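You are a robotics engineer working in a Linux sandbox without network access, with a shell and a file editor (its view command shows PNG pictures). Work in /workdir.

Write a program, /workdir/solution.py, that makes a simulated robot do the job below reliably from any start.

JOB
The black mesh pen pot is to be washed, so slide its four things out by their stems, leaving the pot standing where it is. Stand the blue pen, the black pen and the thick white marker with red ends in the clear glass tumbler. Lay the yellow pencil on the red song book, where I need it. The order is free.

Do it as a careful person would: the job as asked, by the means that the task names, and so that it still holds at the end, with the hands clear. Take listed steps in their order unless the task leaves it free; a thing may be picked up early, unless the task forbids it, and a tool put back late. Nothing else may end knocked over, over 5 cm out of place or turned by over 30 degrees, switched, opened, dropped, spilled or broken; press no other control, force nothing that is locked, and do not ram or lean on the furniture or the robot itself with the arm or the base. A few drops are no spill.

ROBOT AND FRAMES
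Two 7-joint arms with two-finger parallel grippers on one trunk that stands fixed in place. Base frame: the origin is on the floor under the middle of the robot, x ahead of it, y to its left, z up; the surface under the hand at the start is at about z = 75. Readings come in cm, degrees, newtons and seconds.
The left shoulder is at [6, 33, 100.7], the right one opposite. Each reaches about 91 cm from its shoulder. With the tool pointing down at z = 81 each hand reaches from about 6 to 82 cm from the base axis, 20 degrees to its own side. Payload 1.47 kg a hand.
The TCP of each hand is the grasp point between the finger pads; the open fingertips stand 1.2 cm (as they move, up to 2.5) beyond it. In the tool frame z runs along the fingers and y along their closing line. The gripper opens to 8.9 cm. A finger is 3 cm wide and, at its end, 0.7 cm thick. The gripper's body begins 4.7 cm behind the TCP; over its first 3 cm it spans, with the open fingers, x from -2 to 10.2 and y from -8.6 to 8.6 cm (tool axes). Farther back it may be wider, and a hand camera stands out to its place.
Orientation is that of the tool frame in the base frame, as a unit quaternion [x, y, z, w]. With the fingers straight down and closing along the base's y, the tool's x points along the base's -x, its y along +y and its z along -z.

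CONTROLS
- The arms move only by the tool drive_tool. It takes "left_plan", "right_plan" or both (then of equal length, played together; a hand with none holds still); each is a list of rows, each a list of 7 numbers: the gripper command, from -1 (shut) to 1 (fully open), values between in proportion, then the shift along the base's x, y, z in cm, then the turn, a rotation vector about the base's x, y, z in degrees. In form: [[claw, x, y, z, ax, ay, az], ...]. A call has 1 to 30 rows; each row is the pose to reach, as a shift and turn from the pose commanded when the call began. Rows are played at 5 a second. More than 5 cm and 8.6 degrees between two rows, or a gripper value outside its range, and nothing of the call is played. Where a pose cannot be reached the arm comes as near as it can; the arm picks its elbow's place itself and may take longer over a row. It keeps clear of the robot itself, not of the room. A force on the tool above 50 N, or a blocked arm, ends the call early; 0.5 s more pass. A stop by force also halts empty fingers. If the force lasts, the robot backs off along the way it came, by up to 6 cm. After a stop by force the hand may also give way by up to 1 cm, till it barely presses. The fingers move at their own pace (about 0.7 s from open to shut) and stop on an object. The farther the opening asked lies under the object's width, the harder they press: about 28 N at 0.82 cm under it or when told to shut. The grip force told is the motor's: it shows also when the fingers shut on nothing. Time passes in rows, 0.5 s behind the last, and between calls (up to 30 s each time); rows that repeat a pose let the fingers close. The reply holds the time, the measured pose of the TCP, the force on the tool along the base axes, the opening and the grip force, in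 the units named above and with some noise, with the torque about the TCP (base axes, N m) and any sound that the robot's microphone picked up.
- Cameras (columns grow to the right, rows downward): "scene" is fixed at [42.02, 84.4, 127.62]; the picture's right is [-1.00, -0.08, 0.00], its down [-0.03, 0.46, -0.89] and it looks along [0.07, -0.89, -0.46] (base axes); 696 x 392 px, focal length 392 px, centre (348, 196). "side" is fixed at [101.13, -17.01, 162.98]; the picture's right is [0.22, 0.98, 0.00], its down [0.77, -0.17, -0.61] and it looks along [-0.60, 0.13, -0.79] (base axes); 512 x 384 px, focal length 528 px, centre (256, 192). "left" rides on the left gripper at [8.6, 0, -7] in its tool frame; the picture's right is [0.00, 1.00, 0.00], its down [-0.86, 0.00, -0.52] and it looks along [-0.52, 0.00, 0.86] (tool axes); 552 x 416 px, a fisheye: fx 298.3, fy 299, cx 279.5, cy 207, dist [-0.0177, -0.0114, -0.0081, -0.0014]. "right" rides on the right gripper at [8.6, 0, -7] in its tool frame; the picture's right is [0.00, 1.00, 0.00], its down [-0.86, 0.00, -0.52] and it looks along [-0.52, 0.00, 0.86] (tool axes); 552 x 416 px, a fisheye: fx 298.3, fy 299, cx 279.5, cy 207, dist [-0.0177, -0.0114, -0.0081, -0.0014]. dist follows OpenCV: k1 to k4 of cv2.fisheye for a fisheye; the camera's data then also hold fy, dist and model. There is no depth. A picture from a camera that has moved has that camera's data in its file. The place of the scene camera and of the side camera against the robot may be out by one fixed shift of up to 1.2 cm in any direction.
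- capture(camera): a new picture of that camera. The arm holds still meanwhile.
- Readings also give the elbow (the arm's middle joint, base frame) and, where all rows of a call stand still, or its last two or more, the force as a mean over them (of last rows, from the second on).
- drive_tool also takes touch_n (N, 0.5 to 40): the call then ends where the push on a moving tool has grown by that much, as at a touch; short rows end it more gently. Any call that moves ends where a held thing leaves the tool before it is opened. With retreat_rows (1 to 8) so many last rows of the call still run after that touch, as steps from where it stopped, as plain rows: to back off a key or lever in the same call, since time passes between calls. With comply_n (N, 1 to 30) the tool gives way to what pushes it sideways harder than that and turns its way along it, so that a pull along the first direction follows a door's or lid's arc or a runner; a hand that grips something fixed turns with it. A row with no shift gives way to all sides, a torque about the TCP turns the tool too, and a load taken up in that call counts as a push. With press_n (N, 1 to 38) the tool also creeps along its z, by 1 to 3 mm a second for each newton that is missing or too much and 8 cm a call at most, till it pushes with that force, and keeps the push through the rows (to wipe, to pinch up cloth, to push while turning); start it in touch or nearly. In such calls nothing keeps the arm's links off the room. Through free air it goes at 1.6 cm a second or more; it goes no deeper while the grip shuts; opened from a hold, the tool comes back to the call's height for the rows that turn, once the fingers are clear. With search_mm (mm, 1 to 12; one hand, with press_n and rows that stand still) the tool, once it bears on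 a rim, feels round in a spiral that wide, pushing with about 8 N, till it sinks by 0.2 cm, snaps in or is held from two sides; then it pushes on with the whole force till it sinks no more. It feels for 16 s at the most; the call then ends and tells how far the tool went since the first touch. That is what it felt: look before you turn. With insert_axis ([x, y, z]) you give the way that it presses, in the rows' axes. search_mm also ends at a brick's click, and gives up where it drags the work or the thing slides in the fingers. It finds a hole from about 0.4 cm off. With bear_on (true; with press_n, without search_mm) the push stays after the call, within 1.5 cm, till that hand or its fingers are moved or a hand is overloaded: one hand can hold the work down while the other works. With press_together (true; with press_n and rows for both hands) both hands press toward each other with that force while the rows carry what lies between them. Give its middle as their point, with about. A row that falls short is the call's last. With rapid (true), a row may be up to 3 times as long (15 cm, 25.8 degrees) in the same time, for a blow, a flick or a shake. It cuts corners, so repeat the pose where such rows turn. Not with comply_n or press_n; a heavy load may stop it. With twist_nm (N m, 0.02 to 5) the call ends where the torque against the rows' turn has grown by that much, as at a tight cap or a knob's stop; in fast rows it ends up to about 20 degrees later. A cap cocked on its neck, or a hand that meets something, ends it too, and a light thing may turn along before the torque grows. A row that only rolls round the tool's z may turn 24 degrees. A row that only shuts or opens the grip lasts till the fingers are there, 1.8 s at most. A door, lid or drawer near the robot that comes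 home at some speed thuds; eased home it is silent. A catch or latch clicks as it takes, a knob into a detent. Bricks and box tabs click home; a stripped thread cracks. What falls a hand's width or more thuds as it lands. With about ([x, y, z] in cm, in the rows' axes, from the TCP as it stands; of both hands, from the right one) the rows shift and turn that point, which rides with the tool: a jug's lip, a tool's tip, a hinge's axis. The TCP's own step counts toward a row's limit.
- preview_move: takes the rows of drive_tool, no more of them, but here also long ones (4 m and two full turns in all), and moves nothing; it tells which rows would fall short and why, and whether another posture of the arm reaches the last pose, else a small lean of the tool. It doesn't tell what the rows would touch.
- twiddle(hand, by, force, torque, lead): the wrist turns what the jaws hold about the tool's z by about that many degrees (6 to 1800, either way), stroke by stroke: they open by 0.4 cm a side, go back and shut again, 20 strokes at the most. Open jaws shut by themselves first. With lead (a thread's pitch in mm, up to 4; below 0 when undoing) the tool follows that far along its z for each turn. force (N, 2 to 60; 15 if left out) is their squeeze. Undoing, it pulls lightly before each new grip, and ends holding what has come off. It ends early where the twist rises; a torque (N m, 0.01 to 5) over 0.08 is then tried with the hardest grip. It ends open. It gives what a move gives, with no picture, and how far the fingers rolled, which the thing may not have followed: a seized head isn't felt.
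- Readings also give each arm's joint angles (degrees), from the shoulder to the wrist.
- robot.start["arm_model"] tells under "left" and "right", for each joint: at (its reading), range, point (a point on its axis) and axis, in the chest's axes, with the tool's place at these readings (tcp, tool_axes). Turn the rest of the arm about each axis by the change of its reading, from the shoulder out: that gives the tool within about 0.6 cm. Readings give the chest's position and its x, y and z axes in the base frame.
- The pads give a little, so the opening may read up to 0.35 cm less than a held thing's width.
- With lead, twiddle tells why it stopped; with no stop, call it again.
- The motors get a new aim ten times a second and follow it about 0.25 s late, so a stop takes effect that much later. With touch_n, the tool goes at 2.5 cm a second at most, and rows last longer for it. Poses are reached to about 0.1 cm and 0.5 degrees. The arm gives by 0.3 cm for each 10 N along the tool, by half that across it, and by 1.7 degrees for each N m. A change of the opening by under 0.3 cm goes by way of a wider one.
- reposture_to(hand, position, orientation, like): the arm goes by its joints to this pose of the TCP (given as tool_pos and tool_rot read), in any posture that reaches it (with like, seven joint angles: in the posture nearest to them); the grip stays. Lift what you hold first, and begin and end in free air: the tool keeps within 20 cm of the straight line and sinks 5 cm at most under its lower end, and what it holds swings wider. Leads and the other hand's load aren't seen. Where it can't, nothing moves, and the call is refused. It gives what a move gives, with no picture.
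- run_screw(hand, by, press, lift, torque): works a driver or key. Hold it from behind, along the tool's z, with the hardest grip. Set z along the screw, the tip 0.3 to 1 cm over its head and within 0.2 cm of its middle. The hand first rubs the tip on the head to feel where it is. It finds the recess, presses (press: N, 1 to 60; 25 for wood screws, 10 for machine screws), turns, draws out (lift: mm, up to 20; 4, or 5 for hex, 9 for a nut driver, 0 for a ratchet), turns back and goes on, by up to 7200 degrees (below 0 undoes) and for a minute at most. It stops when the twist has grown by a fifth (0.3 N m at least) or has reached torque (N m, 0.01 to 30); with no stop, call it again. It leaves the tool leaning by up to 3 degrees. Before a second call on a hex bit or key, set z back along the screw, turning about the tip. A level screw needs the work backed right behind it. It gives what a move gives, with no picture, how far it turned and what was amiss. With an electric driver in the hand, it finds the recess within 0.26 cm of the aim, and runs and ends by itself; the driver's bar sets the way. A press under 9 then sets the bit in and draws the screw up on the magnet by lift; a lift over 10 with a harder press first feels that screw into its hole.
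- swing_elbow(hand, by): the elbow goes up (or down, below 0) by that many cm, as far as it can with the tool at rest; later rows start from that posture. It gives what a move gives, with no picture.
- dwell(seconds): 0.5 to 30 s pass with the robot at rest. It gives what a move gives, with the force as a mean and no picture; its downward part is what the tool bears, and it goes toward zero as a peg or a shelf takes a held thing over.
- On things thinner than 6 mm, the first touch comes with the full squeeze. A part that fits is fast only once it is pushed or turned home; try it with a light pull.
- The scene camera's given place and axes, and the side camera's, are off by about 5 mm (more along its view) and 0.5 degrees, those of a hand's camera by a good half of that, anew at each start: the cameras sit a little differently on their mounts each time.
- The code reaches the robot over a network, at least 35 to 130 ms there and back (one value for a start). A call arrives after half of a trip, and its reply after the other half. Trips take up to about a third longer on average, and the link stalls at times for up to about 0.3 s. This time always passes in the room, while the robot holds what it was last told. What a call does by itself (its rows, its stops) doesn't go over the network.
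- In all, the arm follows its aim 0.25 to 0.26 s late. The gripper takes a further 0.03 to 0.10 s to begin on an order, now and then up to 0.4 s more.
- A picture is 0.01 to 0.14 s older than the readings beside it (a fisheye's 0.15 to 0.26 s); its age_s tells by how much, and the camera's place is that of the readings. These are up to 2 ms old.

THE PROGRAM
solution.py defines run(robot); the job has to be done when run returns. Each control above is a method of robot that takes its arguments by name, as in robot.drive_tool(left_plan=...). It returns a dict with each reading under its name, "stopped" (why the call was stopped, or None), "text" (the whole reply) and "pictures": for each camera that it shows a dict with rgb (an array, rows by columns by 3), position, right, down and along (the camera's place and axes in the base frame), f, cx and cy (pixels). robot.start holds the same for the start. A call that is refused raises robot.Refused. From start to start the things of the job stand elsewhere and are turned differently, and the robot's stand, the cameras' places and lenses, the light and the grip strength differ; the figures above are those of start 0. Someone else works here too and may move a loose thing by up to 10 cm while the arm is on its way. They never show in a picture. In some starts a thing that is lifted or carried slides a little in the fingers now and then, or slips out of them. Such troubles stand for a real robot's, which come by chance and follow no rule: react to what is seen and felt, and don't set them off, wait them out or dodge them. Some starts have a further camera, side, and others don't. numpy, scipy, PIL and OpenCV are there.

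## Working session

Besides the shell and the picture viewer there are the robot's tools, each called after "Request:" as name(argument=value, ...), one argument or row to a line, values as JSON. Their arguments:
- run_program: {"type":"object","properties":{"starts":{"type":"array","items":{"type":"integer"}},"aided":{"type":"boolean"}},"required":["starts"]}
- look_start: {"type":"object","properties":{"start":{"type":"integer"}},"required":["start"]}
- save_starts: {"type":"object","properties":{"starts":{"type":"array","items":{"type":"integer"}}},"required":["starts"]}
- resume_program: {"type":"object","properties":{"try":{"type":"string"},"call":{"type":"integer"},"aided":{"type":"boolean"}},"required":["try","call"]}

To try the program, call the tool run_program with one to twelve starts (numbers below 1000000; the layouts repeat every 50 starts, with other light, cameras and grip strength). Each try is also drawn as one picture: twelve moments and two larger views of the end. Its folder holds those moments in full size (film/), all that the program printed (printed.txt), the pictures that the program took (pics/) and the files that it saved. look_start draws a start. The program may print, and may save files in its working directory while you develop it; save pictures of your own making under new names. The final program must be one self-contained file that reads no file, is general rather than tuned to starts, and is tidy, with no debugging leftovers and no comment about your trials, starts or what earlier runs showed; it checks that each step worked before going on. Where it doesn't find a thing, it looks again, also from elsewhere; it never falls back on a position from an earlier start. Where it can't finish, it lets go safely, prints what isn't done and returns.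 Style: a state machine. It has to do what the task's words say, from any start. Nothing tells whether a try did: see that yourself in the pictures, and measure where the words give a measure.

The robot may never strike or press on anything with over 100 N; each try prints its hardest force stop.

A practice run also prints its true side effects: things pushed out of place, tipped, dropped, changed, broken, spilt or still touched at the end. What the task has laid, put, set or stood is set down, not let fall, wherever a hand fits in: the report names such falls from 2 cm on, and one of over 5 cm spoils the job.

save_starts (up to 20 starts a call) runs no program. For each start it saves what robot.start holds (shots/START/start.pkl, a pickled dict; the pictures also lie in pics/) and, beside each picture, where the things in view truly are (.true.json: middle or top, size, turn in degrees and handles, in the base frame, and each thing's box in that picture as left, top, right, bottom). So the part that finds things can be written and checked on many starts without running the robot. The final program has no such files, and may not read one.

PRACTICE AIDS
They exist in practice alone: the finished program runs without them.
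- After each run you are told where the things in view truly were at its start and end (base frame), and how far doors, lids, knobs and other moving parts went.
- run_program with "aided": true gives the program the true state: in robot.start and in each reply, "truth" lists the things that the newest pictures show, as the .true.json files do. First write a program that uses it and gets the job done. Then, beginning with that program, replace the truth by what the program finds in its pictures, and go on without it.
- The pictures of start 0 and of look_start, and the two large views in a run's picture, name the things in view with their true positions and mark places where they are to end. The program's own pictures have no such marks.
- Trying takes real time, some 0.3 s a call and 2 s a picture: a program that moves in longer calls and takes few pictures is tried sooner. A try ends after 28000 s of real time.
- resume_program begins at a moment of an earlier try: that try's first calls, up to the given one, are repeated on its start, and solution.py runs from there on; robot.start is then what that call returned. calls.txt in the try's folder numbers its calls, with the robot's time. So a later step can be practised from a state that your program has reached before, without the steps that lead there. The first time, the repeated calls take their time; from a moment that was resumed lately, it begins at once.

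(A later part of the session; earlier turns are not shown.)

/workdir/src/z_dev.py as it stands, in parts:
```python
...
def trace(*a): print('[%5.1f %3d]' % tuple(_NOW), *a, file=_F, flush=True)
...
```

```bash
cd /workdir && cat > tr.sh <<'EOF'
#!/bin/bash
# usage: tr.sh rundir [from] [to]
grep -v -E "route|says|mount|elbow|drive ended stopped in row.*changed by" runs/$1/trace.txt | sed -e 's/stopped in row [0-9]* ([a-z]* hand): the force on the tool changed by as much as was asked; the commanded pose now lies on the row.s line, as far along as the tool got/TOUCH/' | sed -n "${2:-1},${3:-400}p" | cut -c1-200
EOF
chmod +x tr.sh; ./tr.sh 007_start2 1 130
```

```text
[  0.0   0] ## SURVEY None
[ 10.3   5] TRUE song book None -> [49.6, 42.1, 75.7] 153.0
[ 10.3   5] TRUE tumbler None -> [51.6, -17.0, 79.6] -60.0
[ 13.5   7] TRUE pen pot None -> [60.0, 0.0, 79.9] -90.0
[ 24.7  13] cup pot 4 [ 84. -64.] score 0.36 floor 0.97 around 0.26 wood 0.82 second 0.31
[ 24.7  13] cup tumbler 4 [ 51.5  -17.25] score 0.28 floor 0.01 around 0.00 wood 1.00 second 0.19
[ 24.7  13] book 4 Book(centre=array([50., 42.]), yaw=68) score 0.76
[ 24.7  13] clutter 274 [[28.0, -24.0], [60.0, -2.0], [68.0, 54.0], [70.0, 36.0], [70.0, 56.0], [72.0, 38.0], [72.0, 54.0], [74.0, 36.0], [74.0, 52.0], [76.0, 34.0], [78.0, 36.0], [78.0, 58.0], [80.0,
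[ 24.7  13] ## CHOOSE None
[ 29.9  14] ## LOCATE marker
[ 45.4  23] cup pot 4 [ 84. -64.] score 0.35 floor 0.97 around 0.26 wood 0.82 second 0.31
[ 65.8  33] cup pot 4 [ 84. -64.] score 0.33 floor 0.98 around 0.32 wood 0.80 second 0.29
[ 87.2  44] cup pot 4 [ 84. -64.] score 0.32 floor 0.73 around 0.08 wood 0.89 second 0.29
[ 92.0  45] ## CHOOSE marker
[ 92.0  45] ## LOCATE marker
[108.9  55] cup pot 4 [ 84. -64.] score 0.33 floor 0.73 around 0.08 wood 0.90 second 0.28
[130.9  66] cup pot 4 [ 84. -64.] score 0.35 floor 0.85 around 0.15 wood 0.87 second 0.27
[151.9  77] cup pot 4 [ 84. -64.] score 0.34 floor 0.76 around 0.09 wood 0.89 second 0.30
[156.5  78] ## CHOOSE marker
[156.5  78] ## LOCATE blue pen
[172.5  88] cup pot 4 [ 84. -64.] score 0.31 floor 0.67 around 0.06 wood 0.91 second 0.28
[193.5  99] cup pot 4 [ 84. -64.] score 0.33 floor 0.74 around 0.09 wood 0.89 second 0.27
[214.1 110] cup pot 4 [ 54.   -60.12] score 0.28 floor 0.88 around 0.34 wood 0.53 second 0.27
[218.7 111] ## CHOOSE blue pen
[218.7 111] ## LOCATE blue pen
[234.7 121] cup pot 4 [ 84. -64.] score 0.32 floor 0.73 around 0.08 wood 0.89 second 0.28
[255.3 132] cup pot 4 [ 84. -64.] score 0.32 floor 0.72 around 0.07 wood 0.90 second 0.27
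[275.9 143] cup pot 4 [ 84. -64.] score 0.34 floor 0.80 around 0.11 wood 0.88 second 0.27
[280.4 144] ## CHOOSE blue pen
[280.4 144] ## LOCATE black pen
[296.4 154] cup pot 4 [ 84. -64.] score 0.30 floor 0.64 around 0.05 wood 0.91 second 0.27
[317.1 165] cup pot 4 [ 84. -64.] score 0.33 floor 0.76 around 0.09 wood 0.89 second 0.30
[338.0 176] cup pot 4 [ 84. -64.] score 0.32 floor 0.71 around 0.07 wood 0.90 second 0.27
[342.5 177] ## CHOOSE black pen
[342.5 177] ## LOCATE black pen
[357.6 186] cup pot 4 [ 84. -64.] score 0.30 floor 0.65 around 0.05 wood 0.91 second 0.30
[377.3 196] cup pot 4 [ 84. -64.] score 0.29 floor 0.63 around 0.04 wood 0.91 second 0.27
[396.9 206] cup pot 4 [ 84. -64.] score 0.28 floor 0.59 around 0.03 wood 0.92 second 0.27
[401.6 207] ## CHOOSE black pen
[401.6 207] ## LOCATE pencil
[417.6 217] cup pot 4 [ 84. -64.] score 0.32 floor 0.73 around 0.08 wood 0.90 second 0.28
[438.1 228] cup pot 4 [ 84. -64.] score 0.31 floor 0.70 around 0.07 wood 0.90 second 0.30
[458.6 239] cup pot 4 [ 84. -64.] score 0.30 floor 0.65 around 0.05 wood 0.91 second 0.30
[463.2 240] ## CHOOSE pencil
[463.2 240] ## LOCATE pencil
[480.2 251] cup pot 4 [ 84. -64.] score 0.34 floor 0.76 around 0.09 wood 0.89 second 0.27
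[501.6 263] cup pot 4 [ 84. -64.] score 0.33 floor 0.75 around 0.08 wood 0.89 second 0.28
[523.5 275] cup pot 4 [ 84. -64.] score 0.31 floor 0.70 around 0.07 wood 0.90 second 0.30
[528.0 276] ## CHOOSE pencil
[528.0 276] ## LOCATE marker
[544.0 286] cup pot 4 [ 84. -64.] score 0.35 floor 0.81 around 0.12 wood 0.88 second 0.27
[565.3 297] cup pot 4 [ 84. -64.] score 0.29 floor 0.63 around 0.04 wood 0.91 second 0.27
[587.0 308] cup pot 4 [ 54.   -59.75] score 0.28 floor 0.88 around 0.34 wood 0.53 second 0.27
[591.6 309] ## CHOOSE marker
[591.6 309] ## LOCATE marker
[606.6 318] cup pot 4 [ 84. -64.] score 0.33 floor 0.74 around 0.09 wood 0.89 second 0.27
[626.4 328] cup pot 4 [ 84. -64.] score 0.35 floor 0.84 around 0.14 wood 0.87 second 0.27
[646.0 338] cup pot 4 [ 84. -64.] score 0.30 floor 0.66 around 0.06 wood 0.91 second 0.27
[650.5 339] ## CHOOSE marker
[650.5 339] ## LOCATE blue pen
[665.6 348] cup pot 4 [ 54.   -59.75] score 0.27 floor 0.88 around 0.34 wood 0.53 second 0.27
[685.2 358] cup pot 4 [ 53.88 -59.75] score 0.30 floor 0.94 around 0.35 wood 0.51 second 0.28
[704.8 368] cup pot 4 [ 84. -64.] score 0.36 floor 0.88 around 0.16 wood 0.86 second 0.27
[709.4 369] ## CHOOSE blue pen
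[709.4 369] ## LOCATE blue pen
[724.4 378] cup pot 4 [ 84. -64.] score 0.35 floor 0.83 around 0.13 wood 0.87 second 0.27
[744.9 389] cup pot 4 [ 54.12 -60.12] score 0.27 floor 0.88 around 0.34 wood 0.52 second 0.27
[765.5 400] cup pot 4 [ 54. -60.] score 0.27 floor 0.88 around 0.34 wood 0.53 second 0.26
[770.0 401] ## CHOOSE blue pen
[770.0 401] ## LOCATE black pen
[786.1 411] cup pot 4 [ 84. -64.] score 0.35 floor 0.83 around 0.13 wood 0.87 second 0.27
[807.5 423] cup pot 4 [ 84. -64.] score 0.34 floor 0.80 around 0.12 wood 0.88 second 0.27
[830.0 436] cup pot 4 [ 54.   -59.62] score 0.31 floor 0.95 around 0.34 wood 0.51 second 0.30
[834.6 437] ## CHOOSE black pen
[834.6 437] ## LOCATE black pen
[851.5 448] cup pot 4 [ 84. -64.] score 0.33 floor 0.74 around 0.09 wood 0.89 second 0.27
[872.9 460] cup pot 4 [ 84. -64.] score 0.29 floor 0.61 around 0.04 wood 0.92 second 0.27
[894.5 472] cup pot 4 [ 84. -64.] score 0.35 floor 0.81 around 0.11 wood 0.88 second 0.30
[899.0 473] ## CHOOSE black pen
[899.0 473] ## LOCATE pencil
[916.9 484] cup pot 4 [ 84. -64.] score 0.32 floor 0.72 around 0.08 wood 0.90 second 0.27
[936.6 494] cup pot 4 [ 84. -64.] score 0.33 floor 0.76 around 0.09 wood 0.89 second 0.30
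[956.2 504] cup pot 4 [ 84. -64.] score 0.32 floor 0.73 around 0.08 wood 0.90 second 0.30
[960.8 505] ## CHOOSE pencil
[960.8 505] ## LOCATE pencil
[976.0 514] cup pot 4 [ 84. -64.] score 0.28 floor 0.60 around 0.04 wood 0.92 second 0.28
[995.6 524] cup pot 4 [ 84. -64.] score 0.30 floor 0.65 around 0.05 wood 0.91 second 0.27
[1016.2 534] cup pot 4 [59.75 -2.  ] score 0.27 floor 0.67 around 0.25 wood 0.73 second 0.26
[1020.8 535] ## CHOOSE pencil
[1020.8 535] ## LOCATE marker
[1043.6 544] cup pot 1 [60.25  0.38] score 0.34 floor 0.74 around 0.27 wood 0.74 second 0.17
[1043.6 544] cup pot 4 [60.38  0.  ] score 0.34 floor 0.77 around 0.25 wood 0.75 second 0.09
[1043.6 544] rod in pot marker score 0.70 mid [60.47  1.2  82.84] axis [ 0.01 -0.01 -1.  ] ERR [ 0.27 -0.4   0.74] true z [75.4, 88.9] yaw 17.0 tilt 90
[1043.6 544] rod in pot blue pen score 0.45 mid [60.2  -3.07 83.15] axis [ 0.01  0.08 -1.  ] ERR [ 0.3  -0.27  0.65] true z [75.3, 89.6] yaw 92.0 tilt 97
[1043.6 544] rod in pot black pen score 0.12 mid [62.72  1.37 82.98] axis [-0.05  0.02 -1.  ] ERR [0.22 0.07 0.48] true z [75.3, 89.6] yaw -154.0 tilt 91
[1043.6 544] rod in pot pencil score 0.60 mid [62.71 -1.8  83.88] axis [ 0.11 -0.06  0.99] ERR [-0.09 -0.2  -0.02] true z [75.3, 92.5] yaw 151.0 tilt 96
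[1043.6 544] ## GRASP marker
[1043.6 544] set down marker tumbler fit 14.68 room 1.24 foot [ 52.52 -17.84  76.  ] [-0.14  0.08 -0.99] z [-0.09 -0.12 -0.99] [ 19.  11.   0.  97.  -5.  78. -86.]
[1043.6 544] grasp marker roll 15 slant 12 dist 2.0 across 0.0 depth 1.00 room 1.00 [60.29  1.39 88.56] [ 0.14 -0.16 -0.98] [ 38.  35.   0.  73. -13.  72. -89.] [-0.09  0.06 10.81]
[1055.2 547]    ready score 0.83
[1055.2 547] cup pot 1 [60.38 -0.25] score 0.36 floor 0.74 around 0.17 wood 0.55 second 0.21
[1060.5 549]    shut 1.64 [ 0.01 -0.05  0.01]
[1060.5 549] ## DRAW_OUT marker
[1063.4 551]    held slide 0.2 score 0.77 at0 0.70 w 1.64
[1063.4 551]    held marker score 0.70 mid [60.3   1.31 93.59] axis [ 0.01 -0.01 -1.  ] ERR [ 0.3  -0.39  0.69] true z [86.1, 99.7] yaw 29.0 tilt 91
[1063.4 551] ## CARRY marker
[1063.4 551] set down marker tumbler fit 12.44 room 1.21 foot [ 52.64 -16.94  76.  ] [-0.16 -0.04 -0.99] z [-0.05  0.14 -0.99] [ 15.   8.   0. 103.   9.  70. 133.]
[1074.4 554]    held slide 0.4 score 0.57 at0 0.55 w 1.64
[1074.4 554]    held marker score 0.70 mid [ 53.6  -16.72  93.83] axis [-0.17 -0.04 -0.99] ERR [0.4  0.48 0.73] true z [86.2, 100.0] yaw -167.0 tilt 95
[1074.4 554] cup tumbler 1 [ 52.5  -16.38] score 0.25 floor 0.02 around 0.00 wood 0.84 second 0.10
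[1074.4 554] ## SET_DOWN marker
[1081.7 556]    set TOUCH [0.01 0.03 1.11] w 1.64
[1081.7 556] ## RELEASE marker
[1086.6 559] ## VERIFY marker
[1106.2 568] cup tumbler 1 [ 51.88 -17.5 ] score 0.32 floor 0.03 around 0.08 wood 0.92 second 0.17
[1106.2 568] cup tumbler 4 [ 52.25 -17.25] score 0.17 floor 0.02 around 0.04 wood 0.94 second 0.10
[1124.9 577] cup tumbler 1 [ 52.   -16.38] score 0.31 floor 0.01 around 0.06 wood 0.92 second 0.12
[1124.9 577] cup tumbler 4 [ 52.25 -17.25] score 0.18 floor 0.02 around 0.03 wood 0.94 second 0.08
[1143.3 586] cup tumbler 1 [ 52.  -17.5] score 0.34 floor 0.03 around 0.07 wood 0.93 second 0.16
[1143.3 586] cup tumbler 4 [ 52.25 -17.12] score 0.18 floor 0.02 around 0.03 wood 0.94 second 0.09
[1143.3 586] ## CHOOSE marker
[1143.3 586] ## LOCATE blue pen
[1163.7 595] cup pot 1 [60.25  0.25] score 0.43 floor 0.84 around 0.23 wood 0.77 second 0.15
[1163.7 595] cup pot 4 [60.38  0.  ] score 0.44 floor 0.88 around 0.25 wood 0.79 second 0.08
[1163.7 595] rod in pot blue pen score 0.44 mid [59.88  0.45 81.54] axis [ 0.28 -0.42 -0.86] ERR [0.68 0.35 0.24] true z [75.0, 87.6] yaw -63.0 tilt 61
[1163.7 595] rod in pot black pen score 0.17 mid [61.15 -3.38 82.45] axis [ 0.   -0.04  1.  ] ERR [-0.25 -2.78  1.05] true z [75.0, 87.8] yaw 83.0 tilt 65
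[1163.7 595] rod in pot pencil score 0.30 mid [60.33 -1.71 82.95] axis [-0.24 -0.42  0.87] ERR [0.13 0.39 0.15] true z [75.2, 90.5] yaw 68.0 tilt 77
[1163.7 595] ## GRASP blue pen
[1163.7 595] set down blue pen tumbler fit 1.13 room 2.61 foot [ 50.9 -16.4  76. ] [ 0.12 -0.12 -0.99] z [ 0.45 -0.31 -0.84] [ 36. -11.   0. 128. -38.  56. -95.]
[1163.7 595] grasp blue pen roll 180 slant 24 dist 1.0 across 0.0 depth 1.00 room 0.48 [58.13  3.11 87.8 ] [ 0.06 -0.09 -0.99] [37. 35.  0. 74. -7. 72. 96.] [-3.69  5.59 11.5 ]
```

```bash
cd /workdir && ./tr.sh 007_start2 130 260 | grep -v "cup \|set down"; grep mount runs/007_start2/trace.txt
```

```text
[1163.7 595] grasp blue pen roll 180 slant 24 dist 1.0 across 0.0 depth 1.00 room 0.48 [58.13  3.11 87.8 ] [ 0.06 -0.09 -0.99] [37. 35.  0. 74. -7. 72. 96.] [-3.69  5.59 11.5 ]
[1169.3 598]    ready score 0.26
[1174.9 600]    shut 1.01 [ 0.08 -0.08  0.07]
[1174.9 600] ## DRAW_OUT blue pen
[1178.2 602]    held slide -0.8 score 0.35 at0 0.34 w 1.01
[1178.2 602]    held blue pen score 0.44 mid [56.12  6.14 92.89] axis [ 0.27 -0.42 -0.86] ERR [0.22 0.04 0.29] true z [86.4, 98.9] yaw -59.0 tilt 63
[1178.2 602] ## CARRY blue pen
[1182.9 604]    held slide -1.0 score 0.20 at0 0.19 w 1.01
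[1182.9 604]    held blue pen score 0.44 mid [ 50.14 -15.61  94.28] axis [ 0.11 -0.11 -0.99] ERR [0.34 0.29 0.28] true z [86.9, 101.1] yaw -34.0 tilt 89
[1182.9 604] ## SET_DOWN blue pen
[1191.0 606]    set TOUCH [ 0.01 -0.03  0.44] w 1.01
[1191.0 606] ## RELEASE blue pen
[1195.0 609] ## VERIFY blue pen
[1254.9 637] ## CHOOSE blue pen
[1254.9 637] ## LOCATE black pen
[1276.1 647] rod in pot black pen score 0.21 mid [61.6  -0.09 81.32] axis [ 0.08 -0.54  0.83] ERR [-0.1   0.41 -0.18] true z [75.0, 87.9] yaw 88.0 tilt 70
[1276.1 647] rod in pot pencil score 0.38 mid [60.45 -1.26 82.61] axis [-0.29 -0.45  0.84] ERR [ 0.25  0.74 -0.09] true z [75.2, 90.2] yaw 57.0 tilt 64
[1276.1 647] ## GRASP black pen
[1276.1 647] grasp black pen roll 345 slant 36 dist 1.0 across 0.6 depth 1.00 room 0.11 [62.26 -4.12 87.33] [-0.29  0.88 -0.36] [ 1. 51.  0. 72. 63. 92. 44.] [ 1.17 -7.5  11.5 ]
[1283.4 650]    ready score 0.17
[1283.4 650] ## CHOOSE black pen
[1283.4 650] ## LOCATE black pen
[1304.6 659] rod in pot black pen score 0.15 mid [61.93 -1.18 81.86] axis [ 0.07  0.39 -0.92] ERR [ 0.23 -0.68  0.36] true z [75.0, 87.9] yaw 88.0 tilt 70
[1304.6 659] rod in pot pencil score 0.44 mid [60.26 -1.54 83.12] axis [-0.4  -0.34  0.85] ERR [0.06 0.46 0.42] true z [75.2, 90.2] yaw 57.0 tilt 64
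[1304.6 659] ## SEARCH black pen
[1327.3 670] overview black pen score 0.07 mid [77.97 61.3  76.55] axis [-1.   -0.04  0.05] ERR [16.27 61.8  -4.95] true z [75.0, 87.9] yaw 88.0 tilt 70
[1347.8 679] rod in pot black pen score 0.16 mid [61.82 -0.2  81.41] axis [-0.02  0.54 -0.84] ERR [ 0.12  0.3  -0.09] true z [75.0, 87.9] yaw 88.0 tilt 70
[1347.8 679] rod in pot pencil score 0.39 mid [60.28 -1.4  82.9 ] axis [-0.33 -0.43  0.84] ERR [0.08 0.6  0.2 ] true z [75.2, 90.2] yaw 57.0 tilt 64
[1347.8 679] ## CHOOSE black pen
[1358.3 681] ## LOCATE pencil
[1381.3 690] rod in pot black pen score 0.12 mid [61.81 -0.97 81.6 ] axis [ 0.03  0.54 -0.84] ERR [ 0.11 -0.47  0.1 ] true z [75.0, 87.9] yaw 88.0 tilt 70
[1381.3 690] rod in pot pencil score 0.71 mid [60.01 -2.21 82.55] axis [ 0.3   0.46 -0.84] ERR [-0.19 -0.21 -0.15] true z [75.2, 90.2] yaw 57.0 tilt 64
[1381.3 690] ## GRASP pencil
[1381.3 690] grasp pencil roll 165 slant 65 dist 2.5 across 0.0 depth 1.50 room 1.00 [58.31 -4.17 88.91] [-0.08 -0.55 -0.83] [23. 26.  0. 94. 39. 58. 69.] [-4.11 -6.31 11.55]
[1384.8 692]    ready score 0.63
[1390.2 694]    shut 0.76 [ 0.03 -0.03 -0.04]
[1390.2 694] ## DRAW_OUT pencil
[1393.4 696]    held slide -1.6 score 0.75 at0 0.75 w 0.76
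[1393.4 696]    held pencil score 0.71 mid [55.93 -8.49 94.11] axis [ 0.3   0.46 -0.84] ERR [-0.07 -0.29 -0.19] true z [86.7, 101.8] yaw 57.0 tilt 64
[1393.4 696] ## CARRY pencil
[1402.6 699]    held slide -1.7 score 0.74 at0 0.74 w 0.76
[1402.6 699]    held pencil score 0.71 mid [50.13 42.02 89.74] axis [-0.37 -0.93 -0.04] ERR [ 0.03  0.02 -0.26] true z [89.0, 91.1] yaw -112.0 tilt 55
[1402.6 699] book 1 Book(centre=array([49.5, 42. ]), yaw=64) score 0.49
[1402.6 699] ## SET_DOWN pencil
[1411.0 701]    set TOUCH [-0.04  0.04 -0.03] w 0.76
[1411.0 701] ## RELEASE pencil
[1415.0 704] ## VERIFY pencil
[1434.8 713] book 1 Book(centre=array([49.5, 42.5]), yaw=64) score 0.84
[1434.8 713] book 4 Book(centre=array([49.5, 42. ]), yaw=64) score 0.84
[1434.8 713] rod in book pencil score 0.67 mid [49.36 41.92 76.24] axis [-0.38 -0.93 -0.  ] ERR [-0.14 -0.28 -0.56] true z [76.2, 77.3] yaw -112.0 tilt 54
[1434.8 713] ## CHOOSE pencil
[1434.8 713] ## FINISH pencil
[1445.2 715] cpu 52.589667161
[ 10.3   5] mount left 1 [0. 0. 0. 0. 0. 0.]
[ 13.5   7] mount left 2 [0. 0. 0. 0. 0. 0.]
[ 21.5  11] mount right 1 [0. 0. 0. 0. 0. 0.]
[ 24.7  13] mount right 2 [0. 0. 0. 0. 0. 0.]
[ 29.9  14] mount left 2 [0. 0. 0. 0. 0. 0.]
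[ 32.2  16] mount left 3 [0. 0. 0. 0. 0. 0.]
[ 35.5  18] mount left 4 [0. 0. 0. 0. 0. 0.]
[ 42.0  21] mount right 3 [0. 0. 0. 0. 0. 0.]
[ 45.4  23] mount right 4 [0. 0. 0. 0. 0. 0.]
[ 50.2  24] mount left 4 [0. 0. 0. 0. 0. 0.]
[ 52.5  26] mount left 5 [0.05 0.   0.   0.02 0.04 0.03]
[ 55.8  28] mount left 6 [0.09 0.01 0.02 0.   0.06 0.04]
[ 62.4  31] mount right 5 [ 0.06  0.01  0.04 -0.02  0.05  0.01]
[ 65.8  33] mount right 6 [ 0.02  0.05  0.03 -0.04  0.02  0.  ]
[ 70.6  34] mount left 6 [0.09 0.01 0.02 0.   0.06 0.04]
[ 72.9  36] mount left 7 [ 0.07 -0.02  0.02  0.01  0.09  0.04]
[ 76.3  38] mount left 8 [ 0.09 -0.03  0.06  0.03  0.1   0.03]
[ 82.9  41] mount right 7 [ 0.02  0.05  0.1  -0.07  0.02  0.02]
[ 87.2  44] mount right 8 [ 0.    0.07  0.06 -0.06  0.01 -0.  ]
[ 92.0  45] mount left 8 [ 0.09 -0.03  0.06  0.03  0.1   0.03]
[ 94.4  47] mount left 9 [ 0.1  -0.05  0.16  0.06  0.11  0.02]
[ 97.8  49] mount left 10 [ 0.09 -0.09  0.21  0.08  0.13  0.03]
[104.5  52] mount right 9 [ 0.02  0.1   0.09 -0.09  0.04 -0.01]
[108.9  55] mount right 10 [ 0.06  0.2   0.09 -0.19  0.03 -0.08]
[113.8  56] mount left 10 [ 0.09 -0.09  0.21  0.08  0.13  0.03]
[116.2  58] mount left 11 [ 0.03 -0.09  0.23  0.08  0.1   0.12]
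[119.7  60] mount left 12 [ 0.04 -0.12  0.25  0.13  0.11  0.12]
[126.5  63] mount right 11 [-0.03  0.28  0.14 -0.2  -0.02 -0.11]
[130.9  66] mount right 12 [-0.07  0.33  0.16 -0.21 -0.01 -0.1 ]
```

```bash
cd /workdir && ./tr.sh 007_start4 | grep -v "cup \(pot\|tumbler\) 1\|set down"; grep mount runs/007_start4/trace.txt
```

```text
[  0.0   0] ## SURVEY None
[  9.8   5] TRUE song book None -> [48.9, 33.5, 75.7] 36.0
[  9.8   5] TRUE tumbler None -> [47.0, -12.4, 79.6] 139.0
[ 13.0   7] TRUE pen pot None -> [60.0, 0.0, 79.9] -90.0
[ 24.4  13] cup pot 4 [60.12 -0.12] score 0.39 floor 0.75 around 0.17 wood 0.74 second 0.24
[ 24.4  13] cup tumbler 4 [ 47.12 -12.38] score 0.49 floor 0.01 around 0.00 wood 1.00 second 0.22
[ 24.4  13] book 4 Book(centre=array([49., 33.]), yaw=128) score 0.79
[ 24.4  13] clutter 194 [[30.0, -22.0], [70.0, 32.0], [70.0, 62.0], [72.0, 46.0], [72.0, 62.0], [74.0, 50.0], [76.0, 36.0], [78.0, 44.0], [80.0, 54.0], [82.0, 44.0], [82.0, 60.0], [84.0, 48.0], [84.0,
[ 24.4  13] ## CHOOSE None
[ 24.4  13] ## LOCATE marker
[ 45.9  22] cup pot 4 [60.12 -0.12] score 0.39 floor 0.81 around 0.22 wood 0.74 second 0.09
[ 45.9  22] rod in pot marker score 0.80 mid [60.23  1.52 82.39] axis [-0.01  0.01 -1.  ] ERR [ 0.03 -0.18  0.29] true z [75.4, 88.9] yaw 17.0 tilt 90
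[ 45.9  22] rod in pot blue pen score 0.55 mid [60.11 -2.8  82.73] axis [-0.01  0.11 -0.99] ERR [ 0.21 -0.    0.23] true z [75.3, 89.6] yaw 92.0 tilt 97
[ 45.9  22] rod in pot black pen score 0.20 mid [62.92  1.94 82.45] axis [-0.03  0.03 -1.  ] ERR [ 0.42  0.64 -0.05] true z [75.3, 89.6] yaw -154.0 tilt 91
[ 45.9  22] rod in pot pencil score 0.69 mid [62.87 -1.56 83.83] axis [-0.11  0.06 -0.99] ERR [ 0.07  0.04 -0.07] true z [75.3, 92.5] yaw 151.0 tilt 96
[ 45.9  22] ## GRASP marker
[ 45.9  22] grasp marker roll 135 slant 12 dist 1.0 across -0.6 depth 1.00 room 0.94 [59.5  1.5 89. ] [ 0.2  -0.   -0.98] [  35.   24.    0.   91.   -8.   56. -137.] [ 0.11 -0.12 11.26]
[ 58.7  25]    ready score 0.82
[ 64.3  27]    shut 1.68 [-0.03 -0.11  0.  ]
[ 64.3  27] ## DRAW_OUT marker
[ 67.2  29]    held slide 0.1 score 0.76 at0 0.74 w 1.68
[ 67.2  29]    held marker score 0.80 mid [60.31  1.45 93.57] axis [-0.01  0.02 -1.  ] ERR [ 0.01 -0.05  0.17] true z [86.6, 100.1] yaw 69.0 tilt 91
[ 67.2  29] ## CARRY marker
[ 77.5  32]    held slide -0.1 score 0.83 at0 0.81 w 1.68
[ 77.5  32]    held marker score 0.80 mid [ 48.29 -10.4   93.76] axis [-0.08 -0.14 -0.99] ERR [ 0.19 -0.1   0.46] true z [86.4, 100.1] yaw -134.0 tilt 87
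[ 77.5  32] ## SET_DOWN marker
[ 84.6  34]    set TOUCH [0.14 0.04 0.83] w 1.68
[ 84.6  34] ## RELEASE marker
[ 88.7  37] ## VERIFY marker
[107.9  46] cup tumbler 4 [ 47.12 -12.38] score 0.47 floor 0.06 around 0.02 wood 0.94 second 0.07
[107.9  46] rod in tumbler marker score 0.84 mid [ 48.37 -10.2   83.17] axis [-0.08 -0.12 -0.99] ERR [ 0.17 -0.    0.17] true z [76.1, 89.9] yaw -128.0 tilt 86
[107.9  46] ## CHOOSE marker
[107.9  46] ## LOCATE blue pen
[130.3  56] cup pot 4 [60.12 -0.12] score 0.47 floor 0.93 around 0.21 wood 0.76 second 0.10
[130.3  56] rod in pot blue pen score 0.57 mid [60.11 -2.81 82.62] axis [ 0.    0.11 -0.99] ERR [ 0.21 -0.01  0.12] true z [75.3, 89.6] yaw 92.0 tilt 97
[130.3  56] rod in pot black pen score 0.39 mid [62.52  1.38 82.57] axis [-0.08 -0.03 -1.  ] ERR [0.02 0.08 0.07] true z [75.3, 89.6] yaw -154.0 tilt 91
[130.3  56] rod in pot pencil score 0.71 mid [62.9  -1.57 83.76] axis [-0.1   0.07 -0.99] ERR [ 0.1   0.03 -0.14] true z [75.3, 92.5] yaw 151.0 tilt 96
[130.3  56] ## GRASP blue pen
[130.3  56] grasp blue pen roll 270 slant 0 dist 2.0 across 0.0 depth 1.00 room 1.00 [60.09 -3.48 88.68] [ 0.    0.11 -0.99] [26. 26.  0. 86.  6. 65. 26.] [-0.04 -1.24 11.34]
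[138.9  59]    ready score 0.05
[144.5  61]    shut 1.01 [ 0.11 -0.02 -0.01]
[144.5  61] ## DRAW_OUT blue pen
[147.3  63]    held slide -0.3 score 0.13 at0 0.12 w 1.01
[147.3  63]    held blue pen score 0.57 mid [59.93 -4.01 93.88] axis [ 0.    0.11 -0.99] ERR [ 0.33 -0.11  0.18] true z [86.6, 100.8] yaw 86.0 tilt 96
[147.3  63] ## CARRY blue pen
[152.4  65]    held slide 0.3 score 0.31 at0 0.31 w 1.01
[152.4  65]    held blue pen score 0.57 mid [ 44.5  -11.77  94.21] axis [ 0.15 -0.04 -0.99] ERR [-0.   -0.27  0.31] true z [86.7, 101.0] yaw -15.0 tilt 98
[152.4  65] ## SET_DOWN blue pen
[159.8  67]    set TOUCH [-0.    0.11  0.56] w 1.01
[159.8  67] ## RELEASE blue pen
[163.9  70] ## VERIFY blue pen
[183.1  79] cup tumbler 4 [ 47.12 -12.38] score 0.43 floor 0.13 around 0.06 wood 0.91 second 0.10
[183.1  79] rod in tumbler marker score 0.72 mid [ 48.4  -10.18  83.16] axis [-0.08 -0.12 -0.99] ERR [0.2  0.02 0.16] true z [76.1, 89.9] yaw -128.0 tilt 86
[183.1  79] rod in tumbler blue pen score 0.54 mid [ 44.27 -11.43  83.4 ] axis [ 0.2  -0.03 -0.98] ERR [ 0.07 -0.13  0.3 ] true z [76.0, 90.2] yaw -14.0 tilt 101
[183.1  79] ## CHOOSE blue pen
[183.1  79] ## LOCATE black pen
[205.1  89] cup pot 4 [60.12 -0.12] score 0.49 floor 0.93 around 0.19 wood 0.79 second 0.09
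[205.1  89] rod in pot black pen score 0.39 mid [62.59  1.31 82.55] axis [-0.07 -0.04 -1.  ] ERR [0.09 0.01 0.05] true z [75.3, 89.6] yaw -154.0 tilt 91
[205.1  89] rod in pot pencil score 0.80 mid [62.88 -1.59 83.78] axis [-0.11  0.07 -0.99] ERR [ 0.08  0.01 -0.12] true z [75.3, 92.5] yaw 151.0 tilt 96
[205.1  89] ## GRASP black pen
[205.1  89] grasp black pen roll 225 slant 50 dist 2.0 across 0.0 depth 1.00 room 0.60 [62.24  1.73 88.32] [ 0.7  -0.21 -0.68] [ 45.  23.   0. 105. -63.  46. -79.] [ 0.79  0.48 11.43]
[223.9  94]    ready score 0.27
[229.4  96]    shut 1.18 [-0.04 -0.23  0.01]
[229.4  96] ## DRAW_OUT black pen
[232.0  97]    drive ended stopped in row 10 (right hand): the held thing left the tool; the commanded pose is now the measured one [62.97  2.06 98.28] goal [62.99  1.98 99.76] [ 51.   23.8 -12.3  96.
[232.8  98] ## SEARCH black pen
[256.2 109] overview black pen score 0.12 mid [81.63 62.18 76.15] axis [ 0.99  0.07 -0.09] ERR [21.33 61.48 -5.15] true z [75.1, 87.4] yaw -158.0 tilt 124
[276.9 118] cup pot 4 [60.12 -0.12] score 0.49 floor 0.93 around 0.19 wood 0.79 second 0.09
[276.9 118] rod in pot black pen score 0.13 mid [60.39  0.84 81.22] axis [-0.52 -0.2  -0.83] ERR [ 0.09  0.14 -0.08] true z [75.1, 87.4] yaw -158.0 tilt 124
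[276.9 118] rod in pot pencil score 0.79 mid [62.92 -1.6  83.88] axis [-0.1   0.07 -0.99] ERR [ 0.12 -0.   -0.02] true z [75.3, 92.5] yaw 150.0 tilt 96
[298.0 127] cup tumbler 4 [ 47.12 -12.38] score 0.42 floor 0.13 around 0.07 wood 0.91 second 0.09
[298.0 127] rod in tumbler marker score 0.74 mid [ 48.43 -10.12  83.08] axis [-0.08 -0.11 -0.99] ERR [0.23 0.08 0.08] true z [76.1, 89.9] yaw -128.0 tilt 86
[298.0 127] rod in tumbler blue pen score 0.52 mid [ 44.29 -11.41  83.33] axis [ 0.2  -0.03 -0.98] ERR [ 0.09 -0.11  0.23] true z [76.0, 90.2] yaw -14.0 tilt 101
[298.0 127] rod in tumbler black pen score 0.21 mid [ 45.7  -13.64  82.37] axis [-0.07  0.44 -0.9 ] ERR [ 1.5  -2.34 -0.73] true z [76.0, 90.2] yaw -14.0 tilt 101
[298.0 127] ## CHOOSE black pen
[303.6 128] ## LOCATE pencil
[326.7 137] cup pot 4 [60.12  0.  ] score 0.49 floor 0.92 around 0.18 wood 0.79 second 0.09
[326.7 137] rod in pot pencil score 0.76 mid [62.66 -1.68 83.86] axis [ 0.12 -0.07  0.99] ERR [-0.14 -0.08 -0.04] true z [75.3, 92.5] yaw 150.0 tilt 96
[326.7 137] ## GRASP pencil
[326.7 137] grasp pencil roll 225 slant 65 dist 3.5 across 0.0 depth 1.50 room 1.00 [63.01 -0.76 89.67] [ 0.17 -0.84 -0.51] [ 14.  23.   0. 109.  80.  52.  65.] [ 1.38 -0.81 11.56]
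[331.9 139]    ready score 0.60
[337.5 141]    shut 0.73 [ 0.12 -0.07 -0.01]
[337.5 141] ## DRAW_OUT pencil
[340.4 143]    held slide -0.2 score 0.72 at0 0.67 w 0.73
[340.4 143]    held pencil score 0.76 mid [64.09 -2.52 95.29] axis [ 0.12 -0.07  0.99] ERR [-0.01 -0.02 -0.11] true z [86.8, 104.0] yaw 148.0 tilt 96
[340.4 143] ## CARRY pencil
[345.6 144]    drive ended stopped in row 22 (left hand): the held thing left the tool; the commanded pose is now the measured one [ 52.28  22.88 102.34] goal [51.67 27.98 91.3 ] [ 33.   10.6 -20.1  9
[346.4 145] ## SEARCH pencil
[376.5 157] overview pencil score 0.34 mid [45.36 28.67 76.25] axis [ 0.06 -1.    0.06] ERR [ 0.16 -0.23 -0.55] true z [76.3, 77.2] yaw -86.0 tilt 8
[397.6 166] rod on desk pencil score 0.79 mid [45.32 28.07 76.55] axis [-0.07  1.    0.03] ERR [ 0.12 -0.83 -0.25] true z [76.3, 77.2] yaw -86.0 tilt 8
[397.6 166] ## CHOOSE pencil
[397.6 166] ## LOCATE pencil
[417.7 175] rod on desk pencil score 0.78 mid [45.3  28.47 76.57] axis [ 0.07 -1.   -0.02] ERR [ 0.1  -0.43 -0.23] true z [76.3, 77.2] yaw -86.0 tilt 8
[417.7 175] ## GRASP pencil
[417.7 175] grasp pencil roll 180 slant 90 dist 3.5 across 0.0 depth 2.34 room 1.00 [44.94 33.5  79.03] [-0.    0.02 -1.  ] [ -0.  -4.   0. 143.  -2.  41. -84.] [0. 0. 9.]
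[420.3 177]    ready score 0.44
[425.9 179]    shut 0.76 [-0.01 -0.06 -0.08]
[425.9 179] ## DRAW_OUT pencil
[428.4 181]    held slide -1.8 score 0.63 at0 0.62 w 0.76
[428.4 181]    held pencil score 0.78 mid [45.35 28.51 85.61] axis [ 0.07 -1.   -0.03] ERR [ 0.05 -0.39 -0.19] true z [85.3, 86.3] yaw -86.0 tilt 6
[428.4 181] ## CARRY pencil
[437.1 184]    held slide -1.8 score 0.81 at0 0.79 w 0.76
[437.1 184]    held pencil score 0.78 mid [49.   33.01 89.18] axis [-0.61  0.79 -0.04] ERR [-0.2   0.31 -0.22] true z [88.8, 90.0] yaw 128.0 tilt 3
[437.1 184] book 1 Book(centre=array([51.5, 30. ]), yaw=128) score 0.50
[437.1 184] ## CARRY pencil
[438.6 186]    held slide -1.8 score 0.83 at0 0.80 w 0.76
[438.6 186]    held pencil score 0.78 mid [51.47 29.9  89.06] axis [-0.62  0.79 -0.04] ERR [-0.23  0.3  -0.24] true z [88.6, 89.9] yaw 128.0 tilt 4
[438.6 186] book 1 Book(centre=array([49. , 33.5]), yaw=128) score 0.43
[438.6 186] ## CARRY pencil
[439.8 188]    held slide -1.8 score 0.82 at0 0.80 w 0.76
[439.8 188]    held pencil score 0.78 mid [51.5  30.01 89.17] axis [-0.62  0.79 -0.04] ERR [-0.2   0.31 -0.23] true z [88.8, 90.0] yaw 128.0 tilt 3
[439.8 188] book 1 Book(centre=array([49. , 33.5]), yaw=128) score 0.43
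[439.8 188] ## CARRY pencil
[441.1 190]    held slide -1.8 score 0.82 at0 0.79 w 0.76
[441.1 190]    held pencil score 0.78 mid [51.5  30.01 89.15] axis [-0.61  0.79 -0.04] ERR [-0.2   0.31 -0.15] true z [88.8, 89.9] yaw 128.0 tilt 3
[441.1 190] book 1 Book(centre=array([49. , 33.5]), yaw=124) score 0.43
[441.1 190] ## CARRY pencil
[442.3 192]    held slide -1.8 score 0.82 at0 0.79 w 0.76
[442.3 192]    held pencil score 0.78 mid [51.49 30.03 89.09] axis [-0.62  0.79 -0.05] ERR [-0.21  0.33 -0.21] true z [88.6, 89.9] yaw 128.0 tilt 3
[442.3 192] book 1 Book(centre=array([49. , 33.5]), yaw=128) score 0.43
[442.3 192] ## CARRY pencil
[443.5 194]    held slide -1.8 score 0.82 at0 0.80 w 0.76
[443.5 194]    held pencil score 0.78 mid [51.5  30.04 89.16] axis [-0.62  0.79 -0.04] ERR [-0.2   0.34 -0.14] true z [88.8, 89.9] yaw 128.0 tilt 3
[443.5 194] book 1 Book(centre=array([49. , 33.5]), yaw=128) score 0.43
[443.5 194] ## CARRY pencil
[443.5 194] ## LET_GO pencil
[443.5 194] ## CARRY pencil
[449.6 195]    drive ended stopped in row 25 (left hand): the held thing left the tool; the commanded pose is now the measured one [52.51  3.46 98.63] goal [ 57.37   0.67 101.37] [  6.5  16.8   1.5 11
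[450.4 196] ## SEARCH pencil
[476.0 207] overview pencil score 0.23 mid [51.28 -5.37 75.74] axis [-0.39  0.92  0.01] ERR [-0.12  0.13  0.34] true z [74.8, 75.9] yaw 113.0 tilt 54
[500.0 216] rod on desk pencil score 0.68 mid [51.14 -4.83 75.43] axis [ 0.38 -0.93 -0.01] ERR [-0.26  0.67  0.03] true z [74.8, 75.9] yaw 113.0 tilt 54
[500.0 216] ## CHOOSE pencil
[500.0 216] ## LOCATE pencil
[519.4 225] rod on desk pencil score 0.68 mid [51.14 -4.87 75.46] axis [ 0.38 -0.93 -0.01] ERR [-0.26  0.63  0.06] true z [74.8, 75.9] yaw 113.0 tilt 54
[519.4 225] ## GRASP pencil
[519.4 225] grasp pencil roll 0 slant -90 dist 3.5 across 0.0 depth 2.11 room 0.74 [49.22 -0.16 77.61] [-0.    0.01 -1.  ] [ 38.  23.   0. 109.  -0.  48. 150.] [0. 0. 9.]
[530.2 228]    ready score 0.94
[536.0 230]    shut 0.77 [-0.01 -0.04 -0.02]
[536.0 230] ## DRAW_OUT pencil
[538.4 232]    held slide -0.4 score 0.42 at0 0.42 w 0.77
[538.4 232]    held pencil score 0.68 mid [51.08 -4.93 84.51] axis [ 0.37 -0.93 -0.01] ERR [-0.22  0.57  0.11] true z [83.9, 85.0] yaw 112.0 tilt 54
[538.4 232] ## CARRY pencil
[543.6 234]    held slide 0.0 score 0.54 at0 0.54 w 0.77
[543.6 234]    held pencil score 0.68 mid [51.47 30.17 89.04] axis [ 0.62 -0.79 -0.04] ERR [-0.43  0.57  0.04] true z [88.1, 89.8] yaw 128.0 tilt 54
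[543.6 234] book 1 Book(centre=array([49. , 33.5]), yaw=128) score 0.67
[543.6 234] ## CARRY pencil
[545.2 236]    held slide -0.4 score 0.57 at0 0.57 w 0.77
[545.2 236]    held pencil score 0.68 mid [48.98 33.41 89.15] axis [ 0.62 -0.79 -0.04] ERR [-0.42  0.51  0.15] true z [88.2, 89.9] yaw 128.0 tilt 54
[545.2 236] book 1 Book(centre=array([49. , 33.5]), yaw=128) score 0.58
[545.2 236] ## SET_DOWN pencil
[553.9 238]    set TOUCH [ 0.02 -0.04 -0.43] w 0.72
[553.9 238] ## RELEASE pencil
[558.0 241] ## VERIFY pencil
[577.9 251] book 1 Book(centre=array([49. , 33.5]), yaw=124) score 0.60
[577.9 251] book 4 Book(centre=array([49. , 33.5]), yaw=128) score 0.85
[577.9 251] rod in book pencil score 0.69 mid [49.19 33.18 76.7 ] axis [-0.61  0.79  0.01] ERR [-0.21  0.28 -0.1 ] true z [76.3, 77.3] yaw 128.0 tilt 68
[577.9 251] ## CHOOSE pencil
[577.9 251] ## FINISH pencil
[581.5 252] cpu 27.727049033
[  9.8   5] mount left 1 [0. 0. 0. 0. 0. 0.]
[ 13.0   7] mount left 2 [0. 0. 0. 0. 0. 0.]
[ 21.1  11] mount right 1 [0. 0. 0. 0. 0. 0.]
[ 24.4  13] mount right 2 [0. 0. 0. 0. 0. 0.]
[ 45.9  22] mount right 6 [0. 0. 0. 0. 0. 0.]
[107.9  46] mount right 10 [-0.04 -0.07 -0.12 -0.08  0.02 -0.02]
[130.3  56] mount right 14 [-0.07 -0.1  -0.04 -0.1   0.08 -0.07]
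[241.6 101] mount left 3 [-0.04 -0.01 -0.03 -0.03  0.07  0.  ]
[245.1 103] mount left 4 [ 0.   -0.05 -0.01 -0.01  0.06  0.04]
[326.7 137] mount left 8 [-0.17  0.13  0.26 -0.15  0.04  0.1 ]
[357.2 148] mount left 9 [-0.18  0.12  0.26 -0.14  0.05  0.07]
[360.7 150] mount left 10 [-0.2   0.08  0.27 -0.1   0.08  0.07]
[397.6 166] mount left 14 [-0.23 -0.08  0.44 -0.22  0.2  -0.03]
```

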